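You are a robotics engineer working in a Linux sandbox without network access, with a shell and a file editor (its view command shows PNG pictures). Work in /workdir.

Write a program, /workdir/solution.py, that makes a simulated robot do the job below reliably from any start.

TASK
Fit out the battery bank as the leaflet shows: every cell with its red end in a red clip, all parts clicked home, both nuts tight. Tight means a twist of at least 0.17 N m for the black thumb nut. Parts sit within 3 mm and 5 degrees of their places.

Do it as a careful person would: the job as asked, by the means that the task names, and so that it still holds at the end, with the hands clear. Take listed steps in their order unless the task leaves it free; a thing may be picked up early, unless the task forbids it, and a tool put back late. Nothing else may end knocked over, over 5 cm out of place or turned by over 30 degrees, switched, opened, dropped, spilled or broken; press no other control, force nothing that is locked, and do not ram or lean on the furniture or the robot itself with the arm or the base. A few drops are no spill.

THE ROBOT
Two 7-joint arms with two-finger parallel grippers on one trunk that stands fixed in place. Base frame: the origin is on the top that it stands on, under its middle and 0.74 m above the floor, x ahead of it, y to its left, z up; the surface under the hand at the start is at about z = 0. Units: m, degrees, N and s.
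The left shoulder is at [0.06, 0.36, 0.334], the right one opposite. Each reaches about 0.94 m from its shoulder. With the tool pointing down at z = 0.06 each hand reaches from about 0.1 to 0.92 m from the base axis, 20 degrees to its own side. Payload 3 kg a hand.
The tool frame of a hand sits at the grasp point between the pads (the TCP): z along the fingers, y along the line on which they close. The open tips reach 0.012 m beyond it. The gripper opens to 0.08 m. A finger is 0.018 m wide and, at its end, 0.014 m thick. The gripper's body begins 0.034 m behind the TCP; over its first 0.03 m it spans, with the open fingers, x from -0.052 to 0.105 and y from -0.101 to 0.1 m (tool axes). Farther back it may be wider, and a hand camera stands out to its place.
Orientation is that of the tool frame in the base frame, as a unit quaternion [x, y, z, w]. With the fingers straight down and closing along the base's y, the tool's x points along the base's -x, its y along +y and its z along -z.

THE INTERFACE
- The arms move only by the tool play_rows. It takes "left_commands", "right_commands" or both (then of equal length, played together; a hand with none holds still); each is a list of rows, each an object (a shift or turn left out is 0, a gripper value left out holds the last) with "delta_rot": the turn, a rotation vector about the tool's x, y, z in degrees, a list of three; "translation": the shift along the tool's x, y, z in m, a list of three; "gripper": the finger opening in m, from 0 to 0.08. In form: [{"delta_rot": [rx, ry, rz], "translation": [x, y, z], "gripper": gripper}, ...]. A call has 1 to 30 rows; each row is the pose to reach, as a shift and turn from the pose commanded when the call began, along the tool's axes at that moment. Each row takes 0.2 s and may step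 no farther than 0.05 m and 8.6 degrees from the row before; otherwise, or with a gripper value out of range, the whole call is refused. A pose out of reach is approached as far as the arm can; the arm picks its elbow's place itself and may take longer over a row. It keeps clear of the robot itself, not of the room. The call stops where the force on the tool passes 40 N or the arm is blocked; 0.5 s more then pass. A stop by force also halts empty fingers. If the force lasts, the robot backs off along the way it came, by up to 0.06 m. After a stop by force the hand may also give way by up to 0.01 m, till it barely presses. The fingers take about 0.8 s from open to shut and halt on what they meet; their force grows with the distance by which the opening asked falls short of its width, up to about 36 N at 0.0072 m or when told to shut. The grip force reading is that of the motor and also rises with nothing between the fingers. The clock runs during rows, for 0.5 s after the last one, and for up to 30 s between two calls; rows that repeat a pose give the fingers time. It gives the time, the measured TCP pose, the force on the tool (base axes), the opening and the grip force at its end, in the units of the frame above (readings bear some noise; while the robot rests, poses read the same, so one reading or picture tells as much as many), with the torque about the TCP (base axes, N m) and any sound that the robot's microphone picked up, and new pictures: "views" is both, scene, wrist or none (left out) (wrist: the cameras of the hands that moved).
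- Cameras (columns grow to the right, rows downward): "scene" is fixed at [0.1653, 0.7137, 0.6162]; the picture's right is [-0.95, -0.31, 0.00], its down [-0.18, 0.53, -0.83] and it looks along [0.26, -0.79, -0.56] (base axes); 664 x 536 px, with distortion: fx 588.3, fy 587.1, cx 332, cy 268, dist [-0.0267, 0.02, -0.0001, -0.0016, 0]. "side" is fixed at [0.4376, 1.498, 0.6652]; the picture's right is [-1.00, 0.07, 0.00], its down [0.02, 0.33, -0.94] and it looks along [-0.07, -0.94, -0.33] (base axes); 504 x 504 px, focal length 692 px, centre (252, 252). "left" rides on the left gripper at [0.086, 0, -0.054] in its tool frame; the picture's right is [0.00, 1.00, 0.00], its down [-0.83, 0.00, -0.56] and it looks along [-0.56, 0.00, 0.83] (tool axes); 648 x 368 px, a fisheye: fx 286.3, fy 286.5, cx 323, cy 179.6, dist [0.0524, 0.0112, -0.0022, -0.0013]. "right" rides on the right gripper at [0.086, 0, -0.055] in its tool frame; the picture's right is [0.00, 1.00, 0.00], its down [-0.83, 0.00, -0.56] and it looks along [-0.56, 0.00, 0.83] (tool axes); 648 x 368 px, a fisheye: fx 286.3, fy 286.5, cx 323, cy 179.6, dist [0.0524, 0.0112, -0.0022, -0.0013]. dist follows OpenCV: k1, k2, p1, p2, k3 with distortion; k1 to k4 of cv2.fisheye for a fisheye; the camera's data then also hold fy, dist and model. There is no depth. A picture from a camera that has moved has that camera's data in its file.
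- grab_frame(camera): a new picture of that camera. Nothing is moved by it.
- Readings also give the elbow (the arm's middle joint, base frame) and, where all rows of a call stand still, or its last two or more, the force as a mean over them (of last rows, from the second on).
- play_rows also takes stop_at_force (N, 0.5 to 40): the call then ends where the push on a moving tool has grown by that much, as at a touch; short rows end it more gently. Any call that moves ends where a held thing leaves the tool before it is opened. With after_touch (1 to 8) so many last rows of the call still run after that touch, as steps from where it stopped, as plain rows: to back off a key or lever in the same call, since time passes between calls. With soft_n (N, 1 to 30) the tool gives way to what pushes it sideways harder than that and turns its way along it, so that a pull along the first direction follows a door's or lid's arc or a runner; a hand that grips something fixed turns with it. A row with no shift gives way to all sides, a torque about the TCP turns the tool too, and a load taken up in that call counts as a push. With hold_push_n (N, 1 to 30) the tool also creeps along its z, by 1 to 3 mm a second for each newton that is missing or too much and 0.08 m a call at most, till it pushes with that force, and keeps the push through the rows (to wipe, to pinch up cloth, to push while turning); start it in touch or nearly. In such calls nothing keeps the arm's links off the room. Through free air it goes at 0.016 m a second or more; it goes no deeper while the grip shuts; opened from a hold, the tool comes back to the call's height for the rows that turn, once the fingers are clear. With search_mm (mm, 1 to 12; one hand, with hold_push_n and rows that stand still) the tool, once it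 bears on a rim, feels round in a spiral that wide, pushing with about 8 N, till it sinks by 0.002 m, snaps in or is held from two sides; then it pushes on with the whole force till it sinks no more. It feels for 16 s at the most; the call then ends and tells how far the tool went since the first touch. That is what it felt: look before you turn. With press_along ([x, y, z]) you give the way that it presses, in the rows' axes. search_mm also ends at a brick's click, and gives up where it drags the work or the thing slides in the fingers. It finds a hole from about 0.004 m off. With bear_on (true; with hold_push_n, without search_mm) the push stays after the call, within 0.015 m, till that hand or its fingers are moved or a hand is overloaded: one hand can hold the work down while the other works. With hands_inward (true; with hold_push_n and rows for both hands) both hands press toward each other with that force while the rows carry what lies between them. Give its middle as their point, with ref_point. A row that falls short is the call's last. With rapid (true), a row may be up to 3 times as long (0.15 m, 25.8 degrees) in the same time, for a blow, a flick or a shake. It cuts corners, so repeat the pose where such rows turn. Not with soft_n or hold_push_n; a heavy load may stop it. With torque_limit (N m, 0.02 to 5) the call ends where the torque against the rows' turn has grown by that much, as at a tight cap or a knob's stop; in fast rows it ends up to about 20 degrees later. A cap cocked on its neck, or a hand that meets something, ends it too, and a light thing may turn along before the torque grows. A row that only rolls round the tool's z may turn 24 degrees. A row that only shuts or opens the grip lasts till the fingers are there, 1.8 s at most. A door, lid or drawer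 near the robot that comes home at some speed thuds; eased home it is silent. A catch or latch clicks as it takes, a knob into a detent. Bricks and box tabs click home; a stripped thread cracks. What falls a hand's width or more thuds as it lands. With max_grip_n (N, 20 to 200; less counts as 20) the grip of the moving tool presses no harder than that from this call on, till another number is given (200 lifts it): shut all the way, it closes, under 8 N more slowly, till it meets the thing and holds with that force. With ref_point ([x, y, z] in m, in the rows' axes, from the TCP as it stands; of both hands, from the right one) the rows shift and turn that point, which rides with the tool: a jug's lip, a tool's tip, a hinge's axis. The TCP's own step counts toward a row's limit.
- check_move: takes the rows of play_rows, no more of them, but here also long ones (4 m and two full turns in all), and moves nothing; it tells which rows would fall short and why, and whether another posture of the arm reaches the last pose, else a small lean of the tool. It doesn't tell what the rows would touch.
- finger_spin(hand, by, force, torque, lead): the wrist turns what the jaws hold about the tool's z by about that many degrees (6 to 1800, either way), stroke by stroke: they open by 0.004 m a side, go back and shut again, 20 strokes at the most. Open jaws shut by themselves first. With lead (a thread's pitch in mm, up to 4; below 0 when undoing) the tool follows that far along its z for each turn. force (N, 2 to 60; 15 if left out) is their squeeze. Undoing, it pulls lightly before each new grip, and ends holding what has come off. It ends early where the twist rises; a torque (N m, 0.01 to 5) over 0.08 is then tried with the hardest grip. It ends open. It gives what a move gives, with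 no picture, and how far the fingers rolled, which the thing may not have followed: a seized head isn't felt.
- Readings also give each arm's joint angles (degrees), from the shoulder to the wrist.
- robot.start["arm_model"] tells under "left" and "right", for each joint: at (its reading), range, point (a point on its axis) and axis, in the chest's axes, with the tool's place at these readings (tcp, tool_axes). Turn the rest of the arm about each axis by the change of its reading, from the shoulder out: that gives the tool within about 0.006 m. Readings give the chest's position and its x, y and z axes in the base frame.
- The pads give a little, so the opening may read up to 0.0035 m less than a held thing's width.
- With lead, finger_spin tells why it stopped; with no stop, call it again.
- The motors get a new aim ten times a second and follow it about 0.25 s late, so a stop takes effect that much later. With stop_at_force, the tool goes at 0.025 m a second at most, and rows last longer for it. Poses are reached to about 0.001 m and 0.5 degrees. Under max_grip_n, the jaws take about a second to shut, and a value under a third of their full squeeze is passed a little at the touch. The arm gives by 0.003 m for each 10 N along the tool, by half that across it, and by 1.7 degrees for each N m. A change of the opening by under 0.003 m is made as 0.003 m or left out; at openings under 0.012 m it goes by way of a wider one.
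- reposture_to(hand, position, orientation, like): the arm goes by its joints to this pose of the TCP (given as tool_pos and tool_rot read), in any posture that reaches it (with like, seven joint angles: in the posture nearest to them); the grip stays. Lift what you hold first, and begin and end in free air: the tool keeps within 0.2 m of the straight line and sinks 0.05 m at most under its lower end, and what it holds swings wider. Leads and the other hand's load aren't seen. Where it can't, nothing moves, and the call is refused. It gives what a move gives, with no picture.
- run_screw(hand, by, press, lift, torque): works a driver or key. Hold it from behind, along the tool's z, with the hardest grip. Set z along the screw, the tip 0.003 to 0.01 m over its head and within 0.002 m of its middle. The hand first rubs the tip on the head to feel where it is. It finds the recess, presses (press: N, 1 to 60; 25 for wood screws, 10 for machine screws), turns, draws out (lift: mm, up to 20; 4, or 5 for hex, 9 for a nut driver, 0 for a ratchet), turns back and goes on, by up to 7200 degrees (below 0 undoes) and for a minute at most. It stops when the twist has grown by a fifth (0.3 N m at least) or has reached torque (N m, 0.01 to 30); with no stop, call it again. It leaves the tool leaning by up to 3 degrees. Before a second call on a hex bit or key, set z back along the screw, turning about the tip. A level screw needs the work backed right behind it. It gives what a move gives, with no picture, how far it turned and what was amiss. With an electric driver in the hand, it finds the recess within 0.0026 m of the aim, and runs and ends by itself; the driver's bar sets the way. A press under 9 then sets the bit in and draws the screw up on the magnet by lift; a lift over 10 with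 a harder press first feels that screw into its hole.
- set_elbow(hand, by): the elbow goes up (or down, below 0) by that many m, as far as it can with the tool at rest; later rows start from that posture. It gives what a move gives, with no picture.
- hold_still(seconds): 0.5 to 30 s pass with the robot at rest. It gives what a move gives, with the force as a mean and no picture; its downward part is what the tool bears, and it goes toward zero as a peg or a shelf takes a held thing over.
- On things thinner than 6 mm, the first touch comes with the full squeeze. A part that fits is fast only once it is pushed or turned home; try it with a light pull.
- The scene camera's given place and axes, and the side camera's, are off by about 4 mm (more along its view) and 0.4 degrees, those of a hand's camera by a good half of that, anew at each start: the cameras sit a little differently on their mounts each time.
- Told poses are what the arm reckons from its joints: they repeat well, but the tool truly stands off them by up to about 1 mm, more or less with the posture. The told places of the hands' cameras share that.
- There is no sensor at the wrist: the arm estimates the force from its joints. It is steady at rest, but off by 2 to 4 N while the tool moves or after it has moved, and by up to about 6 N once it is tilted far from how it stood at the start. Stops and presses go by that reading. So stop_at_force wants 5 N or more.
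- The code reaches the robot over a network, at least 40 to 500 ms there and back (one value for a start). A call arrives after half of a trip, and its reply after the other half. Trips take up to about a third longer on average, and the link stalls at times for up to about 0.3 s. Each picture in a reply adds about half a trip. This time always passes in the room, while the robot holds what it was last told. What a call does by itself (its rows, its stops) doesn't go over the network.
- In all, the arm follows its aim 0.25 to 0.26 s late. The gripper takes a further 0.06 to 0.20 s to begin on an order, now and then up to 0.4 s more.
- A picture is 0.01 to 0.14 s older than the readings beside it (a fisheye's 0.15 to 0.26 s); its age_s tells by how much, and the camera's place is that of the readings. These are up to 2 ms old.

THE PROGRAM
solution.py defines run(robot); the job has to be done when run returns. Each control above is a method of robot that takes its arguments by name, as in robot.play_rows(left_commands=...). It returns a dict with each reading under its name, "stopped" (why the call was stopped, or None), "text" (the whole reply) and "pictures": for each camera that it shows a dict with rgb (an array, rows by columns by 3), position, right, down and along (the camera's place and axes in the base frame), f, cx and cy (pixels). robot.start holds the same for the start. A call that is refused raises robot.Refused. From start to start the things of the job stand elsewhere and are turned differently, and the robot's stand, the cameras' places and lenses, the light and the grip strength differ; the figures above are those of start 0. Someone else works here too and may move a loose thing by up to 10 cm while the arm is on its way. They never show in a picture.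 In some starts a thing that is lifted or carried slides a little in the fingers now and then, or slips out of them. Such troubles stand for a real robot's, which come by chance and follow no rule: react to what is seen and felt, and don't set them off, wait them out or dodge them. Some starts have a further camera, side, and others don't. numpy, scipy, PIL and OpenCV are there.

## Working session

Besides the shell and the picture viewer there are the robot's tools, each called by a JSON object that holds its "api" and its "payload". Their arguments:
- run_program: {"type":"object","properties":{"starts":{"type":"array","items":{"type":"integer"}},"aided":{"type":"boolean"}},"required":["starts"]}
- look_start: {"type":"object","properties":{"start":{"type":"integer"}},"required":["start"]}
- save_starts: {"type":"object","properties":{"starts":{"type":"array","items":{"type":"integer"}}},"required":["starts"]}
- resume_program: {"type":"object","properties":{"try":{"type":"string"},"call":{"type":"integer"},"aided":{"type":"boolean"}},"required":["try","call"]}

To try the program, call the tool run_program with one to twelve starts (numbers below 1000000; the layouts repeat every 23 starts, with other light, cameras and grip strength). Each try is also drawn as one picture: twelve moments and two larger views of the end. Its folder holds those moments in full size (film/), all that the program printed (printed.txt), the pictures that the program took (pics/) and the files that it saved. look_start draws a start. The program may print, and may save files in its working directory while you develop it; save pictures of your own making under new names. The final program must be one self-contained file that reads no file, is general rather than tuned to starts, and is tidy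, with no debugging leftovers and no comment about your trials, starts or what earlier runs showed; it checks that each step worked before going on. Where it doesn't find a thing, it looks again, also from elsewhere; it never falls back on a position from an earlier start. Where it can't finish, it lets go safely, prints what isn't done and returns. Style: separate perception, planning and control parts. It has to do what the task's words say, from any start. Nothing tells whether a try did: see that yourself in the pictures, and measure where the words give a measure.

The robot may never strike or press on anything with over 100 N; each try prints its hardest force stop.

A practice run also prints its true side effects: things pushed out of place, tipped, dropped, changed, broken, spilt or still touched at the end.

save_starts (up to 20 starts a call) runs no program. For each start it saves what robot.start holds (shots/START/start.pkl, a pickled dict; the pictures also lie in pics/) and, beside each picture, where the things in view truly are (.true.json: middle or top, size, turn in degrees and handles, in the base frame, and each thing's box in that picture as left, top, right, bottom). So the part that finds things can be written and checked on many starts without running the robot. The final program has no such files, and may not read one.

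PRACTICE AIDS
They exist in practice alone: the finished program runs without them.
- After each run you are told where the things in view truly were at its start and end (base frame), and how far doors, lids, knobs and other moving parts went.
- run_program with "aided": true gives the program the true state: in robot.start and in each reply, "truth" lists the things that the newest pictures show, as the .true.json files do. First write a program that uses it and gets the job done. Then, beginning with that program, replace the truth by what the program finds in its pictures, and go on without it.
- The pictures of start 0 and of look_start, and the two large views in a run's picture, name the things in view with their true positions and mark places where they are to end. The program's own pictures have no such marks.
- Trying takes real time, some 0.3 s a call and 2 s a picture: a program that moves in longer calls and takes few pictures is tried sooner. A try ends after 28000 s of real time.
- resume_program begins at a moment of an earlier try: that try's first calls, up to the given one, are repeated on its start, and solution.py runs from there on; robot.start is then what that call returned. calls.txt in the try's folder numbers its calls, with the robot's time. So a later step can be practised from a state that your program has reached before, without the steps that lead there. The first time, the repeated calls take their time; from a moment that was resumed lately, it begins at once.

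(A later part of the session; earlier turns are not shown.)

```bash
cd /workdir; cat src/56_handling.py
```

```text
# ======================================================================================
# Control: taking, passing on and setting down parts
# ======================================================================================

# Speeds of the tool (m/s): near things, and where it may touch them.
NEAR, CREEP = 0.06, 0.009
# The push (N) that tells of a touch, and the opening below which shut fingers hold nothing.
TOUCH, EMPTY = 7, 0.0006


class Handler:
    """Carries out holds on one kind of part."""

    def __init__(self, crew, kind, place):
        self.crew, self.bench, self.kind, self.place = crew, crew.bench, kind, place
        self.barred, self.doubted = set(), []
        self.target = reachable_pose(crew.models, self.bench.obstacles(), kind, place)

    def planner(self, *without):
        joints = {hand: arm.joints for hand, arm in self.crew.arms.items()}
        return Planner(self.crew.models, self.bench.obstacles(*without), joints, self.kind, self.target, self.barred)

    @contextlib.contextmanager
    def trying(self, hold):
        """A hold that gives trouble is not planned again."""
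        try:
            yield self.crew.arms[hold.hand]
        except Trouble:
            self.barred.add(hold.family)
            raise

    def come_to(self, hold, posture, alone=True):
        with self.trying(hold) as arm:
            if alone:
                self.crew.make_room_for(arm)
            if not arm.part and abs(arm.width - hold.opening) > 0.0015:
                arm.grip(hold.opening)
            self.crew.travel(arm, posture)
        return arm

    def last_look(self, arm, thing):
        """Where a thing is as this arm reckons, from just before it; one found again where it was missed is trusted."""
        view = self.crew.look(arm)
        if all(np.linalg.norm(thing.spot - spot) > 0.003 for spot in self.doubted) and not shows(view, thing):
            self.doubted.append(thing.spot)
            raise Missing(f"the {thing.kind.name} is no longer where it was")
        return fit_shifted(view, thing.kind.shape, thing.pose, np.array([0.0015, 0.0015, 0.0006]))[0]

    def close_on(self, hold, pose):
        """Goes in round a part at this pose and shuts the fingers; backs out again if that fails."""
        tool = pose @ hold.grasp
        with self.trying(hold) as arm:
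            arm.line((moved(tool, hold.way * 0.8), NEAR), (moved(tool, hold.way * 0.1), NEAR), (tool, 2 * CREEP), stop_at_force=TOUCH + 1)
            short = (inv(tool) @ arm.pose)[:3, 3]
            if np.linalg.norm(short) < 0.002:
                arm.grip(0.0)
                if arm.grips(hold.width):
                    arm.part, arm.hold = self.kind, Hold(arm.hand, hold.grasp @ shift(short[0], 0, short[2]), hold.width)
                    return arm
                arm.grip(hold.opening)
            arm.line((moved(tool, hold.way), NEAR))
            raise Missing(f"the {arm.hand} hand got no hold of the {self.kind.name}")

    def let_go(self, arm, hold):
        """Opens the fingers and backs away by the way of the hold."""
        arm.grip(hold.opening)
        arm.part = arm.hold = None
        first = hold.way * 0.33 if abs(arm.pose[2, 1]) < 0.1 else -arm.pose[:3, 2] * 0.014
        arm.line((moved(arm.pose, first), NEAR / 2), (moved(arm.pose, hold.way), NEAR))

    def feel_hold(self, arm):
        if not arm.grips(arm.hold.width):
            raise Trouble(f"the {self.kind.name} has slipped out of the {arm.hand} hand")

    def check_hold(self, arm):
        """Looks how the part lies in the hand now; returns the picture."""
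        self.feel_hold(arm)
        view = self.crew.look(arm)
        pose, _ = fit_held(self.kind, view, arm.pose, arm.hold.grasp, self.crew.random)
        arm.hold = Hold(arm.hand, inv(pose) @ arm.pose, arm.hold.width)
        return view

    def pick(self, thing, hold):
        arm = self.come_to(hold, hold.path[0])
        pose = self.last_look(arm, thing)
        self.bench.forget(thing.spot, self.kind.radius + 0.015)
        self.close_on(hold, pose)
        self.bench.loose.remove(thing)
        arm.line((moved(arm.pose, hold.way * 0.25), NEAR / 2), (moved(arm.pose, hold.way), NEAR))

    def pass_on(self, giving, taking):
        """Hands the part over, unless it turns out to have slid so far that the holds no longer fit."""
        giver = self.come_to(giving, giving.path[-1])
        self.check_hold(giver)
        taking = self.planner().taking_anew(giver.hold, taking, giver.part_pose)
        if not taking:
            return
        taker = self.come_to(taking, taking.path[0], alone=False)
        self.feel_hold(giver)
        pose, _ = fit_shifted(self.crew.look(taker), self.kind.shape, giver.part_pose, np.full(3, 0.0012))
        try:
            self.close_on(taking, pose)
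        except Trouble:
            self.barred.add(bearing_of(inv(giver.hold.grasp) @ taking.grasp))
            raise
        self.let_go(giver, giving)

    def set_down(self, arm):
        """Lowers what a hand holds till it touches an open part of the bench, and leaves it there."""
        hold = rest_for(self.planner(), arm.hold, self.bench.board, self.crew.random)
        if not hold:
            raise Trouble(f"there is no room to put the {self.kind.name} down")
        self.come_to(hold, hold.path[0])
        arm.line((hold.tool, 2 * CREEP), stop_at_force=TOUCH)
        self.bench.forget(arm.pose[:3, 3], 0.08)
        self.bench.loose.append(Thing(self.kind, arm.part_pose))
        self.let_go(arm, hold)

    def touch(self, thing, hold):
        """Sets a fingertip on top of a thing."""
        arm = self.come_to(hold, hold.path[0])
        tool = moved(hold.tool, (self.last_look(arm, thing) - thing.pose)[:3, 3])
        with self.trying(hold):
            arm.line((moved(tool, hold.way * 0.5), NEAR), (moved(tool, EZ * 0.005), NEAR / 2), stop_at_force=TOUCH)
            if not arm.stopped:
                arm.line((moved(tool, -EZ * 0.006), CREEP), stop_at_force=TOUCH - 1)
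            if "force" not in arm.stopped or np.linalg.norm((arm.pose - tool)[:3, 3]) > 0.006:
                arm.line((moved(tool, hold.way), NEAR))
                raise Trouble(f"the {arm.hand} hand did not come to rest on the {thing.kind.name}")
        return arm

    def drag(self, thing, hold, stroke):
        """Draws a part over the bench under a fingertip, in pieces that each start gently."""
        arm = self.touch(thing, hold)
        start, along, length = arm.pose, unit(stroke), np.linalg.norm(stroke)
        pressed, went = moved(start, -EZ * 0.002), 0.0
        for _ in range(6):
            ramp = [(min(went + way, length), speed) for way, speed in ((0.002, 0.004), (0.008, 0.008), (0.08, 0.02))]
            arm.line((moved(pressed, along * went), CREEP), *[(moved(pressed, along * way), speed) for way, speed in ramp],
                     stop_at_force=25)
            went = (arm.pose - start)[:3, 3] @ along
            if went > length - 0.004 or (arm.stopped and "force" not in arm.stopped):
                break
        arm.line((moved(start, along * went + EZ * 0.006), NEAR / 2), (moved(start, along * went + hold.way), NEAR))
        self.bench.forget(thing.spot + along * went / 2, abs(went) / 2 + thing.kind.radius + 0.015)
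        thing.pose = moved(thing.pose, along * went)
```

```bash
cd /workdir; cat src/58_fitting.py src/60_job.py
```

```text
# ======================================================================================
# Control: putting parts in their places
# ======================================================================================

# How far above its place a part first meets its clips, its studs or its socket (m).
LEAD_IN = {CELL: 0.012, COVER: 0.018, NUT: 0.015}
PIN_LENGTH = 0.010
FIRM_PUSH = 24
# The nuts' thread, the twist that they are given (N m) and the turn that runs one down (degrees).
PITCH, TIGHT, RUN_DOWN = 0.001, 0.25, 2150


class Fitter(Handler):
    """Sees one step of the leaflet through."""

    def __init__(self, crew, finder, kind, place):
        super().__init__(crew, kind, place)
        self.finder = finder
        # Whether the part was left at its place, whether it was felt to go home, and how far it was screwed down.
        self.entered, self.home, self.turned = False, False, 0

    def holder(self):
        return next((arm for arm in self.crew.arms.values() if arm.part), None)

    def fetch(self):
        """Finds the part and picks it up, after carrying or drawing it into the open if need be."""
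        for _ in range(12):
            thing = self.finder.find(self.kind)
            planner = self.planner(thing)
            picks = planner.picks(thing.pose)
            holds, _ = planner.plan(picks)
            if holds:
                return self.pick(thing, holds[0])
            if not any(map(planner.reached_seats, HANDS)):
                break
            thing.awkward = True
            if any(other.kind is self.kind and other.credence > 0.5 and not other.awkward for other in self.bench.loose):
                continue
            hold = next(filter(planner.reaches, picks), None)
            drag = not hold and drag_of(planner, thing, self.crew.random)
            if hold:
                self.pick(thing, hold)
                self.set_down(self.holder())
            elif drag:
                self.drag(thing, *drag)
                thing.awkward = False
            else:
                break
        self.barred.clear()
        raise Trouble(f"no way was found to bring the {self.kind.name} to its place")

    def deliver(self):
        """Brings the part from the hand that holds it to its place."""
        first = self.holder().hold
        for _ in range(7):
            holds, meeting = self.planner().plan([self.holder().hold], self.holder().hold is not first)
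            if not holds:
                break
            if meeting:
                self.pass_on(*meeting)
            elif self.seat(holds[-1]):
                return
        self.set_down(self.holder())
        raise Trouble(f"the {self.kind.name} could not be brought to its place as it was held")

    def seat(self, hold):
        """Puts the part in its place, unless it turns out to have slid so far that the hold no longer fits."""
        arm = self.come_to(hold, hold.path[0])
        place = hold.tool @ inv(hold.grasp)
        for attempt in range(3):
            view = self.check_hold(arm)
            tool = place @ arm.hold.grasp
            distance, angle = gap(tool, hold.tool)
            if distance > 0.003 or angle > 5 or self.planner().room_for(tool[None], hold.width)[0] < 0:
                return False
            if self.kind in SOCKETS:
                hiding = [b for thing in self.bench.seated + [Thing(self.kind, arm.part_pose)] for b in thing.boxes()]
                tool = moved(tool, socket_shift(view, SOCKETS[self.kind][1], self.place, hiding))
            self.entered = True
            self.home = self.enter(arm, tool, hold.way, feel=attempt > 0)
            if self.home:
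                self.let_go(arm, hold)
                return True
            arm.line((moved(arm.pose, EZ * 0.008), NEAR / 2), (moved(tool, hold.way), NEAR))
            self.feel_hold(arm)
            self.entered = False
        raise Trouble(f"the {self.kind.name} did not find its way in")

    def press(self, arm, depth, push):
        """Goes down by this much and some more, till the push is felt."""
        arm.line((moved(arm.pose, -EZ * (depth + 0.004 + push / STIFFNESS)), CREEP), stop_at_force=push)
        self.feel_hold(arm)

    def enter(self, arm, tool, way, feel):
        """Lowers the part into its clips, over its studs or into its socket; tells whether it went home."""
        lead = LEAD_IN.get(self.kind, PIN_LENGTH)
        clicks = self.kind not in (COVER, NUT)

        def height():
            return (arm.pose - tool)[2, 3]

        arm.sounds = ""
        if arm.line((moved(tool, way * 0.85), NEAR), (moved(tool, EZ * (lead + 0.003)), NEAR), stop_at_force=TOUCH + 1):
            return False
        if self.kind is COVER or (feel and self.kind is not CELL):
            self.press(arm, height(), TOUCH - 1)
            if height() > 0.003:
                arm.feel_for_hole(0.003, 12)
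                if not arm.stopped:
                    return False
        if not clicks:
            self.press(arm, height(), TOUCH + 1)
            return height() < (0.005 if self.kind is COVER else lead - 0.004)
        self.press(arm, height(), FIRM_PUSH)
        if not arm.sounds and height() < lead - 0.004:
            self.press(arm, height(), FIRM_PUSH + 8)
        return "snap" in arm.sounds and height() < 0.003

    @contextlib.contextmanager
    def holding_in_place(self, hold, height):
        """Grasps the part where it was left, about this high over its place, and lets go of it afterwards."""
        if not hold:
            self.barred.clear()
            raise Trouble(f"no hand gets at the {self.kind.name} in its place")
        self.come_to(hold, hold.path[0])
        arm = self.close_on(hold, moved(self.place, EZ * height))
        try:
            with self.trying(hold):
                yield arm
        finally:
            self.let_go(arm, hold)

    def push_home(self):
        """Gives a part that was left in its clips or its socket another firm push."""
        planner = self.planner()
        seats = [seat for hand in HANDS for seat in planner.reached_seats(hand)]
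        with self.holding_in_place(min(seats, key=lambda seat: seat.cost, default=None), 0.002) as arm:
            arm.sounds = ""
            self.press(arm, 0.012, TOUCH if self.kind is COVER else FIRM_PUSH + 8)
            self.home |= "snap" in arm.sounds

    def turn_nut(self):
        """Turns the nut for as long as the arm has room for good strokes; tells whether the wrist felt it get tight."""
        planner, longest = self.planner(), 0
        hold = turning_hold(planner)
        with self.holding_in_place(hold, 0) as arm:
            arm.grip(hold.opening)
            for _ in range(30):
                start, length = stroke_from(planner.spaces[arm.hand], arm.joints, hand_boxes(hold.opening))
                if length < 0.6 * longest or self.turned > 2.5 * RUN_DOWN:
                    break
                longest = max(longest, length)
                tool = aimed(hold.tool[:3, 3], -EZ, arm.pose[:3, 1]) @ turn(EZ, start)
                if longest < SHORT_STROKE or arm.line((tool, NEAR), pace=8):
                    raise Trouble(f"the {arm.hand} arm has no room to turn the nut")
                self.turned += arm.spin(length, TIGHT, PITCH)
                if "torque asked for" in arm.stopped:
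                    return True
                if "force" in arm.stopped or "room" in arm.stopped:
                    raise Trouble(f"the {arm.hand} hand was stopped in turning the nut")
                if "nothing" in arm.stopped:
                    raise Missing("the nut is not on its stud")
        return False

    def screw_down(self):
        """Turns the nut till it is tight, from a fresh posture whenever the strokes have grown short."""
        for _ in range(15):
            if self.turn_nut():
                return
            if self.turned > 2.5 * RUN_DOWN:
                break
        raise Impasse("the nut turns without getting tight")

    def is_seen(self, height=0.0):
        """Checks by eye that the part is in its place, or this high over it."""
        pose = moved(self.place, EZ * height)
        spot = apply(pose, self.kind.middle)
        views = [self.crew.look(min(self.crew.arms.values(), key=lambda arm: np.linalg.norm(arm.pose[:3, 3] - spot)))]
        while not shows_in_place(views[-1], self.kind, pose):
            more = self.finder.look_at(spot, 0.13, 55, views) if len(views) < 3 else []
            if not more:
                thing = self.bench.identify(self.kind.colour, spot, views, True)
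                return bool(thing) and thing.kind is self.kind and is_in_place(self.kind, thing.pose, pose)
            views += more
        return True

    def finish(self):
        """Sees to it that a part which was left at its place is tight or clicked home."""
        if self.kind is NUT:
            self.screw_down()
            if not (self.is_seen() or self.turned > 0.8 * RUN_DOWN):
                raise Trouble("the nut binds before it is down")
        elif not (self.home and self.is_seen()):
            self.push_home()
            if not (self.home or self.is_seen()):
                raise Missing(f"the {self.kind.name} is not seen in its place")
        self.bench.add_seated(Thing(self.kind, self.place))

    def recover(self, trouble):
        """After trouble: lifts the hands off the work, and looks for what has fallen out of them or is missing."""
        for arm in self.crew.arms.values():
            if arm.pose[2, 3] < 0.075:
                arm.line((moved(arm.pose, EZ * 0.03), NEAR / 2), stop_at_force=15)
        arm, lost_at = self.holder(), None
        if arm:
            arm.grip(0.0)
            if arm.width < EMPTY:
                arm.part = arm.hold = None
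                lost_at = None if self.entered else arm.pose[:3, 3]
            else:
                self.entered = False
        elif self.entered and isinstance(trouble, Missing):
            if not self.is_seen(PITCH * max(RUN_DOWN - self.turned, 0) / 360 * (self.kind is NUT)):
                self.entered, self.home, self.turned, lost_at = False, False, 0, self.place[:3, 3]
        if lost_at is not None:
            self.bench.forget(lost_at, np.inf)
            self.finder.look_round(lost_at * [1, 1, 0])

    def see_through(self):
        """Tries till the part is in its place; a part that is held amiss, or gave trouble twice, is picked up anew."""
        mishaps, trouble = 0, None
        for _ in range(12):
            try:
                if trouble:
                    self.recover(trouble)
                arm = self.holder()
                if arm and (mishaps > 1 or not arm.grips(arm.hold.width)):
                    self.set_down(arm)
                if not (self.entered or self.holder()):
                    mishaps = 0
                    self.fetch()
                if not self.entered:
                    self.deliver()
                return self.finish()
            except (Trouble, ArithmeticError, LookupError, ValueError) as error:
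                print(f"Trying again: {error}.")
                mishaps, trouble = mishaps + 1, error
        if self.holder():
            with contextlib.suppress(Trouble):
                self.set_down(self.holder())
        raise Impasse(f"the {self.kind.name} could not be put in its place")


# ======================================================================================
# The job
# ======================================================================================

def run(robot):
    crew = Crew(robot)
    finder = Finder(crew)
    done = 0
    try:
        finder.take_bearings()
        for kind, place in STEPS:
            Fitter(crew, finder, kind, crew.bench.board @ frame(np.array(place) * MM)).see_through()
            done += 1
        print("All parts are in their places and both nuts are tight.")
    except (Trouble, Impasse) as reason:
        print(f"Stopped: {reason}. Not done: " + ", ".join(kind.name for kind, _ in STEPS[done:]) + ".")
    for arm in crew.arms.values():
        with contextlib.suppress(Trouble):
            crew.park(arm)
```

```bash
cd /workdir; cat src/46_grasps.py src/48_plans.py src/48_tips.py
```

```text
# ======================================================================================
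# Planning: grasps
# ======================================================================================

class Grasps:
    """Ways to pinch a part: tool frames in the part's frame, with the width and the weakness of each."""

    # How far the fingertips reach over the faces, and how far beside their middle (mm).
    BITES = (4, 5.5, 7.5, 10, 13, 17)
    ASIDES = (0, -3, 3, -6, 6, -13, 13, -22, 22)

    def __init__(self, frames, widths, costs):
        self.frames, self.widths, self.costs = np.reshape(frames, (-1, 4, 4)), np.array(widths), np.array(costs)

    def __getitem__(self, chosen):
        return Grasps(self.frames[chosen], self.widths[chosen], self.costs[chosen])

    def turned(self, twins):
        """These grasps on the part turned in each of the ways that leave it the same."""
        return Grasps(twins[:, None] @ self.frames, np.tile(self.widths, len(twins)), np.tile(self.costs, len(twins)))

    @staticmethod
    @functools.cache
    def of(kind):
        rows = []
        for pinch in (*kind.pinches, *kind.makeshift):
            axis, middle, size = pinch
            half, closing = np.array(size) / 2, np.eye(3)[axis]
            makeshift = any(pinch is other for other in kind.makeshift)
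            for angle, side, aside in itertools.product(range(0, 360, 15), (1, -1), Grasps.ASIDES):
                ahead = turn(closing, angle)[:3, :3] @ np.roll(closing, 1)
                across = np.cross(closing, ahead)
                if abs(aside) > max(np.abs(across) @ half - 7, 0):
                    continue
                ends = (np.array([-half, half]) - aside * across) / np.where(np.abs(ahead) < 1e-9, 1e-9, ahead)
                enter, leave = ends.min(0).max(), ends.max(0).min()
                for bite in Grasps.BITES:
                    if enter < leave and bite <= leave - enter + 7:
                        point = middle + aside * across + (enter + bite - FINGER_REACH / MM) * ahead
                        ideal = min(13, leave - enter + 3)
                        cost = abs(aside) / 12 + 0.12 * abs(bite - ideal) + 0.45 * max(min(7, ideal) - bite, 0) + 2 * makeshift
                        rows.append((aimed(point * MM, ahead, side * closing), size[axis] * MM, cost))
        grasps = Grasps(*zip(*rows))
        hands = placed(hand_boxes(grasps.widths + 0.001), grasps.frames)
        grasps = grasps[least_gaps(hands, np.array(kind.shape.boxes(np.eye(4))), 0.001) > 0]
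        return grasps.turned(kind.twins[:max(len(kind.twins) // 2, 1)])


def swept(boxes, length):
    """The room that a hand's boxes take while it backs away along its z."""
    boxes = boxes.copy()
    boxes[..., 3, 2] -= length / 2
    boxes[..., 4, 2] += length / 2
    return boxes


def loaded(kind, grasp, width):
    """The boxes of a hand and of the part that it holds, in the tool frame."""
    return np.r_[hand_boxes(width), kind.shape.boxes(inv(grasp))]


def lean_of(tools):
    """The degrees by which tools lean from pointing straight down."""
    return np.degrees(np.arccos(np.clip(-tools[..., 2, 2], -1, 1)))


def bearing_of(T):
    """A key that is the same for frames that are turned alike."""
    return tuple(np.round(T[:3, 1:3].ravel() * 12 + 0.1).astype(int))
# ======================================================================================
# Planning: from where a part is to its place
# ======================================================================================

HANDS = ("left", "right")
OTHER = {"left": "right", "right": "left"}
# The degrees that a joint has to keep from its ends on a straight way.
LEAST_SPARE = 1.2


class Hold:
    """One hand's grasp on a part at one spot, and the straight way that the hand comes and goes by."""

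    def __init__(self, hand, grasp, width, cost=0.0, tool=None, opening=None, ways=(), seats=False):
        self.hand, self.grasp, self.width, self.cost = hand, grasp, width, cost
        self.tool, self.opening, self.ways, self.seats = tool, opening, ways, seats
        self.way = self.path = self.room = self.lack = self.tried = None

    def family(self):
        """Holds of one family are so alike that the arm reaches all of them or none."""
        return self.tool is not None and (self.hand, self.seats, bearing_of(self.tool))


class Planner:
    """Chooses grasps and postures that bring one part to its place, by way of the other hand if need be."""

    HOVER = 0.05
    SEAT_WAYS = (EZ * 0.04, EZ * 0.028)
    PASS_OPENING = 0.011
    # The clearance wanted between two hands that pass a part, and the least that will do.
    PASS_ROOMS = (0.0035, 0.002)

    def __init__(self, models, boxes, joints, kind, place, barred=()):
        self.models, self.joints, self.kind, self.place = models, joints, kind, place
        self.boxes = np.array(list(boxes) + POLE + [b for model in models.values() for b in foot_boxes(model)])
        self.alone = {hand: Space(models[hand], boxes) for hand in HANDS}
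        self.spaces = {hand: self.alone[hand].beside(models[OTHER[hand]], READY, hand_boxes(FULL_OPENING))
                       for hand in HANDS}
        self.grasps = Grasps.of(kind)
        self.barred, self.misses = barred, collections.Counter()
        self.reached_seats, self.takers = functools.cache(self.reached_seats), functools.cache(self.takers)

    def room_for(self, tools, openings):
        """The clearance of a hand from the things on the bench at each of the tool frames."""
        return least_gaps(placed(hand_boxes(openings), tools), self.boxes, 0.004)

    def openings(self, tools, widths, spares, least, wanted):
        """For each tool frame: the best opening beyond the part's width (0 if none has the least room), and its cost."""
        openings, costs = np.zeros(len(tools)), np.full(len(tools), np.inf)
        shut = self.room_for(tools, widths)
        for spare in spares:
            narrow = 60 * (spares[0] - np.minimum(spare, FULL_OPENING - widths))
            todo = np.flatnonzero((costs > narrow) & (shut > least) & (widths + spares[-1] <= FULL_OPENING))
            wide = np.minimum(widths[todo] + spare, FULL_OPENING)
            room = np.minimum(self.room_for(tools[todo], wide), shut[todo])
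            cost = np.where(room > least, narrow[todo] + 400 * np.maximum(wanted - room, 0), np.inf)
            better = cost < costs[todo]
            openings[todo[better]], costs[todo[better]] = wide[better], cost[better]
        return openings, costs

    def picks(self, pose):
        """The holds on a part that lies at this pose, best first."""
        tools = moved(pose, EZ * max(-self.kind.shape.lowest(pose), 0)) @ self.grasps.frames
        keep = (lean_of(tools) < 66) & (np.abs(tools[:, 2, 1]) < 0.6)
        keep[keep] = floor_gaps(placed(hand_boxes(self.grasps.widths[keep]), tools[keep])) > 0.0008
        grasps, tools = self.grasps[keep], tools[keep]
        openings, tight = self.openings(tools, grasps.widths, (0.016, 0.010, 0.0065, 0.004, 0.003), 0.0002, 0.003)
        costs = grasps.costs + (lean_of(tools) / 35) ** 2 + 4 * np.abs(tools[:, 2, 1]) + tight
        return [Hold(hand, grasps.frames[k], grasps.widths[k], costs[k], tools[k], openings[k],
                     [unit(EZ * up - tools[k, :3, 2]) * self.HOVER for up in ((100, 0.5) if abs(tools[k, 2, 1]) < 0.1 else (0,))])
                for k in np.argsort(costs) if openings[k] for hand in HANDS]

    def seatings(self, grasps, twins):
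        """The ways to put the part in its place with these grasps: grasp number, tool, opening and cost."""
        tools = (self.place @ twins)[:, None] @ grasps.frames
        slant = np.abs(tools[..., 2, 1])
        off_middle = np.linalg.norm((tools[..., :3, 3] + 0.006 * tools[..., :3, 2] - self.place[:3, 3])[..., :2], axis=-1)
        allowed = (lean_of(tools) < 50) & (off_middle < 0.016) & (slant < (0.55 if self.kind is CELL else 0.2))
        index = np.nonzero(allowed)[1]
        grasps, tools = grasps[index], tools[allowed]
        openings, tight = self.openings(tools, grasps.widths, (0.010, 0.006, 0.0025), 0.0002, 0)
        deeper = self.room_for(shift(z=-0.002) @ tools, grasps.widths)
        costs = (grasps.costs + (lean_of(tools) / 18) ** 2 + 100 * off_middle[allowed] + 3 * slant[allowed] + tight / 2
                 + 800 * np.maximum(-deeper, 0))
        return [(index[k], tools[k], openings[k], costs[k]) for k in np.argsort(costs) if openings[k]]

    def seat(self, hand, grasp, width, tool, opening, cost):
        return Hold(hand, grasp, width, cost, tool, opening, self.SEAT_WAYS, seats=True)

    def seat_holds(self):
        return [self.seat(hand, self.grasps.frames[k], self.grasps.widths[k], *rest)
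                for k, *rest in self.seatings(self.grasps, self.kind.twins[:1]) for hand in HANDS]

    def posture_costs(self, hand, postures, room):
        """What speaks against each posture: a long way, joints near their ends, a straight elbow, little room."""
        return (0.25 * effort(self.joints[hand], postures) + 0.15 * effort(READY, postures)
                + 0.12 * np.maximum(16 - self.models[hand].spare(postures), 0)
                + 0.04 * np.maximum(70 - postures[:, 3], 0) + 40 * np.maximum(0.03 - room, 0))

    @staticmethod
    def paths_along(space, postures, tools, load):
        """The postures by which an arm follows a row of tool frames from each posture, and the degrees that its joints
        keep to spare; 0 where it has no room."""
        paths, arrived = space.model.follow(postures, tools)
        spare = space.model.spare(paths).min(1) * arrived * (paths[..., 3].min(1) >= 36)
        fit = spare >= LEAST_SPARE
        if fit.any():
            fit[fit] = space.link_room(np.concatenate(paths[fit]), load).reshape(-1, len(tools)).min(1) >= 0
        return paths, spare * fit

    def find_path(self, space, hold):
        """Gives a hold the way and the postures by which the arm comes to it; returns their cost, or None."""
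        load, hold.lack = hand_boxes(hold.opening), np.inf
        postures = space.model.postures(hold.tool, 0.5, 2.5)
        postures = postures[postures[:, 3] > 40]
        if not len(postures):
            return None
        rows = [(way, np.array([moved(hold.tool, way * share) for share in np.linspace(0, 1, 5)])) for way in hold.ways]
        rooms = [space.hand_room(tools, load, 0.002).min() for _, tools in rows]
        rows, hold.lack = [row for row, room in zip(rows, rooms) if room >= 0], -max(rooms)
        if not rows:
            return None
        postures = postures[np.unique(postures // 7, axis=0, return_index=True)[1]]
        postures = postures[np.argsort(self.posture_costs(hold.hand, postures, 1))]
        if len(postures) > 70:
            postures = postures[np.unique(np.geomspace(10, len(postures) + 9, 60).round().astype(int)) - 10]
        room = space.link_room(postures, load)
        costs, hold.lack = self.posture_costs(hold.hand, postures, room), -room.max()
        usable = [k for k in np.argsort(costs) if room[k] > 0.002]
        usable, found = usable[:3] + usable[3:9:3] + usable[9::6], []
        for way, tools in rows if usable else ():
            paths, spare = self.paths_along(space, postures[usable], tools, load)
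            found += [(spare[k] < 3.5, costs[usable[k]], way, paths[k]) for k in np.flatnonzero(spare)]
            if (spare >= 3.5).any():
                break
        if not found:
            return None
        cramped, cost, hold.way, path = min(found, key=lambda option: option[0])
        hold.path = path[::-1]
        return cost + 100 * (np.linalg.norm(hold.ways[0]) - np.linalg.norm(hold.way)) + 2 * cramped

    def reaches(self, hold):
        """Whether the arm can come to a hold on the bench; the hold then has its path. Near misses count little."""
        if hold.tool is not None and not hold.tried and hold.family not in self.barred and self.misses[hold.family] < 4:
            hold.cost += 0.4 * (self.find_path(self.spaces[hold.hand], hold) or 0)
            hold.tried = True
            self.misses[hold.family] += (hold.path is None) * (1 if hold.lack > 0.012 else 0.15)
        return hold.tool is None or hold.path is not None

    def passable(self, giver, frames, widths):
        """For each of the grasps: the clearance of the two hands while it takes the part from the giver."""
        frames = inv(giver.grasp) @ frames
        coming = placed(swept(hand_boxes(np.minimum(widths + self.PASS_OPENING, FULL_OPENING)), self.HOVER), frames)
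        room = least_gaps(coming, hand_boxes(giver.width), 0.006)
        fit = room > 0
        leaving = swept(hand_boxes(min(giver.width + self.PASS_OPENING, FULL_OPENING)), self.HOVER)
        room[fit] = np.minimum(room[fit], least_gaps(placed(hand_boxes(widths[fit]), frames[fit]), leaving, 0.006))
        for k in np.flatnonzero(fit) if self.barred else ():
            room[k] *= bearing_of(frames[k]) not in self.barred
        return room

    def in_air(self, hold, pose):
        """A hand's grasp on a part that is held out at this pose, as a hold that is come to from behind."""
        tool = pose @ hold.grasp
        return Hold(hold.hand, hold.grasp, hold.width, 0, tool, min(hold.width + self.PASS_OPENING, FULL_OPENING),
                    (-tool[:3, 2] * self.HOVER,))

    def find_path_beside(self, taking, joints):
        """Finds the taker's path while the giver stands in this posture."""
        return self.find_path(self.alone[taking.hand].beside(self.models[OTHER[taking.hand]], joints, np.zeros((0, 5, 3))), taking)

    def meeting(self, giver, taker):
        """Where two hands pass the part: the giver's and the taker's hold there, with their paths."""
        first, second = (giver, taker) if giver.hand == "left" else (taker, giver)
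        a, b = first.grasp[:3, 2], second.grasp[:3, 2]
        if a @ b > 0.9:
            return None
        own = inv(aimed(self.kind.middle, a + b + 1e-3 * first.grasp[:3, 0], b - a))
        found = []
        for height, ahead, side, roll, yaw, lean in MEETING_SPOTS:
            pose = shift(ahead, side + 0.4 * self.place[1, 3], height) @ turn(EZ, yaw) @ turn(EX, lean) @ turn(EY, 180 + roll) @ own
            holds = giving, taking = self.in_air(giver, pose), self.in_air(taker, pose)
            if any(h.family in self.barred or self.alone[h.hand].hand_room(h.tool[None], loaded(self.kind, h.grasp, h.opening))[0] < 0.025
                   for h in holds):
                continue
            giving.cost = self.find_path(self.spaces[giver.hand], giving)
            taking.cost = giving.cost and self.find_path_beside(taking, giving.path[-1])
            if taking.cost:
                taking.room = self.passable(giver, taker.grasp[None], np.array([taker.width]))[0]
                found.append(holds)
                if len(found) == 3:
                    break
        return min(found, key=lambda holds: holds[0].cost + holds[1].cost, default=None)

    def taking_anew(self, giver, taking, pose):
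        """The taker's hold now that the part is seen to be at this pose in the giver's hand; None if it no longer fits."""
        room = self.passable(giver, taking.grasp[None], np.array([taking.width]))[0]
        hold = self.in_air(taking, pose)
        if room > min(self.PASS_ROOMS[0], taking.room) - 0.0008 and self.find_path_beside(hold, self.joints[giver.hand]):
            return hold
        return None

    def direct(self, starts):
        """The best two holds by which the hand that has the part puts it in its place."""
        grasps = Grasps([s.grasp for s in starts], [s.width for s in starts], [s.cost for s in starts])
        found = {}
        for k, *rest in self.seatings(grasps, self.kind.twins):
            start = starts[k]
            seat = self.seat(start.hand, start.grasp, start.width, *rest)
            if found and (len(found) > 7 or rest[-1] > min(cost for cost, _ in found.values()) - 0.3):
                break
            if (start.family, seat.family) not in found and self.reaches(start) and self.reaches(seat):
                found[start.family, seat.family] = seat.cost + start.cost - grasps.costs[k], [start, seat]
        return min(found.values(), key=lambda c: c[0], default=(0, None))[1]

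    def reached_seats(self, hand):
        """The best seat holds that an arm reaches, of as many families as can be."""
        seats = []
        for alike, seat in itertools.product((6, 24), self.seat_holds):
            if (seat.hand == hand and len(seats) < 48 and seat not in seats
                    and sum(other.family == seat.family for other in seats) < alike and self.reaches(seat)):
                seats.append(seat)
        return seats

    def takers(self, hand, passes, least):
        """The grasps of a hand from which the part gets to its place with no or one more pass, each with all its costs."""
        seats = self.reached_seats(OTHER[hand] if passes else hand)
        if not passes:
            return Grasps([s.grasp for s in seats], [s.width for s in seats], [s.cost for s in seats])
        middles = self.grasps[self.grasps.costs < 1.9]
        middles = middles[np.random.default_rng(0).permutation(len(middles.costs))[:2000]]
        onward = np.full(len(middles.costs), np.inf)
        for seat in seats[::len(seats) // 24 + 1]:
            onward = np.minimum(onward, seat.cost + self.pass_costs(seat, middles, least))
        middles.costs = middles.costs + onward
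        return middles[np.argsort(middles.costs)[:min(np.isfinite(onward).sum(), 600 // len(self.kind.twins))]]

    def pass_costs(self, hold, grasps, least):
        room = self.passable(hold, grasps.frames, grasps.widths)
        return np.where(room > least, 300 * (0.006 - room), np.inf)

    def chains(self, starts, passes, least):
        """Pairs of a first hold and the other hand's that takes the part from it, with so many passes to come; best first."""
        found, tried = [], 0
        for start in starts:
            takers = self.takers(OTHER[start.hand], passes, least)
            if tried > 60 or (len(found) > 5 and start.cost + takers.costs.min(initial=9) > min(found, key=lambda c: c[0])[0]):
                break
            if len(takers.costs) and self.reaches(start):
                tried += 1
                takers = takers.turned(self.kind.twins)
                costs = start.cost + takers.costs + self.pass_costs(start, takers, least)
                best = {bearing_of(takers.frames[k]): k for k in np.argsort(costs)[:np.isfinite(costs).sum()][200::-1]}
                found += [(costs[k], start, Hold(OTHER[start.hand], takers.frames[k], takers.widths[k]))
                          for k in sorted(best.values(), key=costs.__getitem__)[:6 if len(starts) == 1 else 2]]
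        return [holds for _, *holds in sorted(found, key=lambda c: c[0])]

    def has_plan(self, pose):
        """Whether the part could be brought to its place if it lay at this pose."""
        self.misses.clear()
        return self.plan(self.picks(pose))[0] is not None

    def plan(self, starts, passed=False):
        """One of these holds and the next on the way to the part's place, with the meeting of the hands if that is a pass.

        Two roomy passes are better than a tight one, unless the part has been passed already.
        """
        holds = self.direct(starts) if starts else None
        ways = [(passes, least) for least in self.PASS_ROOMS for passes in (0, 1)]
        return (holds, None) if holds else self.passing(starts, sorted(ways, key=lambda way: passed * way[0]))

    def passing(self, starts, ways):
        """The first pass from hand to hand, by the first way that works: a number of later passes and a least clearance."""
        for passes, least in ways:
            for holds in self.chains(starts, passes, least)[:8]:
                meeting = self.meeting(*holds)
                if meeting and (not passes or self.passing(holds[1:], [(0, least)])[0]):
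                    return holds, meeting
        return None, None


def reachable_pose(models, boxes, kind, place):
    """The pose to bring a part to: its place, or where no arm quite reaches that, the place leaned a little toward one."""
    poses = [place] + [place @ turn(unit(np.cross(EZ, apply(inv(place), model.shoulder))), 2) for model in models.values()]
    for pose in poses:
        planner = Planner(models, boxes, dict.fromkeys(HANDS, READY), kind, pose)
        if any(itertools.islice(filter(planner.reaches, planner.seat_holds), 3, None)):
            return pose
    return place


# Spots for passing a part, nearest first: height, x and y (m), then roll, yaw and lean (degrees).
MEETING_SPOTS = sorted(itertools.product((0.19, 0.24, 0.3), (0.38, 0.45), (0.0, -0.1, 0.1), (0, -35, 35, 70, -70), (0, -25, 25), (0, -20, 20)),
                       key=lambda s: 12 * s[0] + 4 * abs(s[1] - 0.38) + 6 * abs(s[2]) + (abs(s[3]) + 2 * abs(s[4]) + 2 * abs(s[5])) / 80)[:150]


# ======================================================================================
# Planning: drawing a part into the open with a fingertip, and setting a part down
# ======================================================================================

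def top_of(thing, aside=np.zeros(3)):
    """The point of a part's upper side that lies over its middle, or this far beside it."""
    over = thing.spot + aside + EZ * 0.1
    return over - EZ * min(ray_depths(over, -EZ[None], np.array(thing.boxes(["body"])), np.zeros((0, 4))).min(), 0.2)


def touch_points(thing):
    """Where a fingertip may press on a part: over its middle, or on a level top not too near the rim."""
    ring = np.array([turn(EZ, angle)[:3, 0] for angle in range(0, 360, 30)])
    middle = top_of(thing)
    return np.array([middle] + [middle + aside for aside in np.r_[ring * 0.004, ring * 0.007, ring * 0.01]
                                if all(abs(top_of(thing, aside + 0.0035 * side)[2] - middle[2]) < 0.001 for side in ring)])


def fingertip_frames(points, count, random):
    """Random tool frames that have the lowest part of a fingertip at one of the points; with their openings and costs."""
    spread = np.where(np.arange(count) < count / 8, 0.2, 1)
    pitch, roll = (np.round(random.uniform(-most, most, count) * spread / 4) * 4 for most in (64, 36))
    tools = np.tile(np.eye(4), (count, 1, 1))
    tools[:, :3, :3] = Rotation.from_euler("ZYX", np.c_[random.uniform(0, 360, count), 180 + pitch, roll], degrees=True).as_matrix()
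    openings = FULL_OPENING * (roll != 0) * (random.random(count) < 0.6)
    corners = np.c_[np.sign(tools[:, 2, :2].round(6)) * np.c_[np.full(count, 0.009), 0.014 + openings / 2], np.full(count, -FINGER_REACH)]
    chosen = points[random.integers(len(points), size=count) * (spread == 1)]
    tools[:, :3, 3] = chosen + np.einsum("nij,nj->ni", tools[:, :3, :3], corners)
    return tools, openings, lean_of(tools) / 15 + 1.5 * (openings > 0) + 150 * np.linalg.norm(chosen - points[0], axis=1)


def touches_on(planner, thing, random, count=24):
    """Holds that set a fingertip on top of a part, best first."""
    points, found = touch_points(thing), []
    spaces = [planner.spaces[hand].tight() for hand in HANDS]
    slants = [EZ * 0.028 + turn(EZ, angle)[:3, 0] * 0.03 for angle in range(0, 360, 60)]
    for _ in range(12):
        tools, openings, costs = fingertip_frames(points, 5000, random)
        room = np.array([space.hand_room(tools, hand_boxes(openings), 0.02) for space in spaces])
        costs = np.where(room > 0.001, costs + 400 * np.maximum(0.005 - room, 0) + 40 * (0.02 - room), np.inf)
        for side, k in zip(*np.unravel_index(np.argsort(costs, axis=None)[:np.isfinite(costs).sum()], costs.shape)):
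            hold = Hold(HANDS[side], None, 0.0, costs[side, k], tools[k], openings[k],
                        [unit(EZ * up - tools[k, :3, 2]) * planner.HOVER for up in (0, 1, 100)] + slants)
            cost = hold.family not in planner.barred and planner.find_path(spaces[side], hold)
            if cost and planner.spaces[hold.hand].room(hold.path[0], hand_boxes(hold.opening))[0] > 0.005:
                hold.cost += 0.4 * cost
                found.append(hold)
                if len(found) == count:
                    return sorted(found, key=lambda hold: hold.cost)
    return sorted(found, key=lambda hold: hold.cost)


def can_stroke(planner, hold, stroke):
    """Whether the arm has room to make a level stroke from a hold and to lift off."""
    shifts = np.r_[np.linspace(0 * stroke, stroke, int(np.linalg.norm(stroke) / 0.012) + 2), [stroke + hold.way]]
    tools = np.array([moved(hold.tool, offset) for offset in shifts])
    space, load = planner.spaces[hold.hand].tight(), hand_boxes(hold.opening)
    return space.hand_room(tools, load, 0.002).min() > 0.001 and planner.paths_along(space, hold.path[-1:], tools, load)[1].any()


def crampedness(planner, boxes, frames, needed=()):
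    """For a part's boxes carried by each frame: its gap to other things, and how badly a hand, or all needed, get at it."""
    movers = placed(boxes, frames)
    spots = movers[:, 0, 3]
    gaps = least_gaps(movers, planner.boxes, 0.05)
    tall = point_gaps(spots * [1, 1, 0] + EZ * 0.07, planner.alone["right"].tall).min(1)
    away = {hand: np.linalg.norm((spots - model.shoulder)[:, :2], axis=1) for hand, model in planner.models.items()}
    near = np.min(list(away.values()), 0)
    far = np.max([near] + [away[hand] for hand in needed], 0)
    return gaps, (3 * np.maximum(1 - gaps / 0.026, 0) + 0.5 * (1 - gaps / 0.05) + 4 * np.maximum(1 - tall / 0.135, 0)
                  + 12 * np.maximum(1 - near / 0.31, 0) + 12 * np.maximum(far / 0.68 - 1, 0))


def drag_of(planner, thing, random):
    """A hold and a stroke that draw a part over the bench toward where it can be grasped; None if there are no such."""
    lengths = np.r_[0, 3, 7, 12:220:8] * MM
    bearings = np.radians(np.arange(0, 360, 5))
    strokes = np.c_[np.cos(bearings), np.sin(bearings), 0 * bearings][:, None] * lengths[:, None]
    frames = np.array([frame(stroke) for stroke in strokes.reshape(-1, 3)])
    gaps, cramped = (v.reshape(strokes.shape[:2]) for v in crampedness(planner, np.array(thing.boxes(["body"])), frames))
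    free = np.logical_and.accumulate(gaps > min(gaps[0, 0], 0.003) - 0.0015, 1) & (lengths > 0.01)
    if thing.kind is CELL:
        free &= np.abs(unit(strokes) @ thing.pose[:3, 1]) > 0.93
    touches = touches_on(planner, thing, random) if free.any() else []
    tried, found = [], []
    for k in np.argsort((cramped + lengths / 0.15)[free]) if touches else ():
        stroke = strokes[free][k]
        if len(tried) == 200 or len(found) == 12:
            break
        if all(np.linalg.norm(stroke - other) > 0.25 * np.linalg.norm(stroke) for other in tried):
            tried.append(stroke)
            picks = planner.picks(moved(thing.pose, stroke))
            hold = (picks or not found) and next((hold for hold in touches if can_stroke(planner, hold, stroke)), None)
            planner.misses.clear()
            if hold and planner.plan(picks)[0]:
                return hold, stroke
            if hold:
                found.append((cramped[0, 0] - cramped[free][k] + 9 * any(map(planner.reaches, picks)), hold, stroke))
    gain, *drag = max(found, key=lambda option: option[0], default=[0])
    return drag if gain > 0.3 else None


def rest_for(planner, held, board, random):
    """A hold at which a hand sets what it has on an open part of the bench, from where it gets to its place if can be."""
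    shape, ahead = planner.kind.shape, held.grasp[:3, 2]
    under = max(shape.rests, key=lambda direction: direction @ ahead)
    lying = turn(EY, 180) @ inv(aimed((0, 0, 0), under if under @ ahead > 0.8 else ahead, held.grasp[:3, 1]))
    lying[2, 3] = max(-shape.lowest(lying), 0.0015 - floor_gaps(placed(hand_boxes(held.width), (lying @ held.grasp)[None]))[0])
    spots = np.c_[random.uniform(*np.transpose(WORK_AREA) * MM, (2000, 2)), np.zeros(2000)]
    poses = np.array([board @ frame(spot) @ turn(EZ, 15 * random.integers(24)) @ lying for spot in spots])
    seaters = [hand for hand in HANDS if planner.reached_seats(hand)]
    gaps, cramped = crampedness(planner, np.array(shape.boxes(np.eye(4))), poses, [held.hand] + seaters * (len(seaters) == 1))
    found = []
    for k in np.argsort(cramped + 9 * (gaps < 0.004))[:150]:
        hold = Hold(held.hand, held.grasp, held.width, 0, poses[k] @ held.grasp, min(held.width + 0.012, FULL_OPENING), (EZ * 0.06,))
        if (len(found) < 8 and gaps[k] > 0.004 and hold.family not in planner.barred
                and planner.find_path(planner.spaces[held.hand], hold)):
            if planner.has_plan(poses[k]):
                return hold
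            found.append(hold)
    return found[0] if found else None
```

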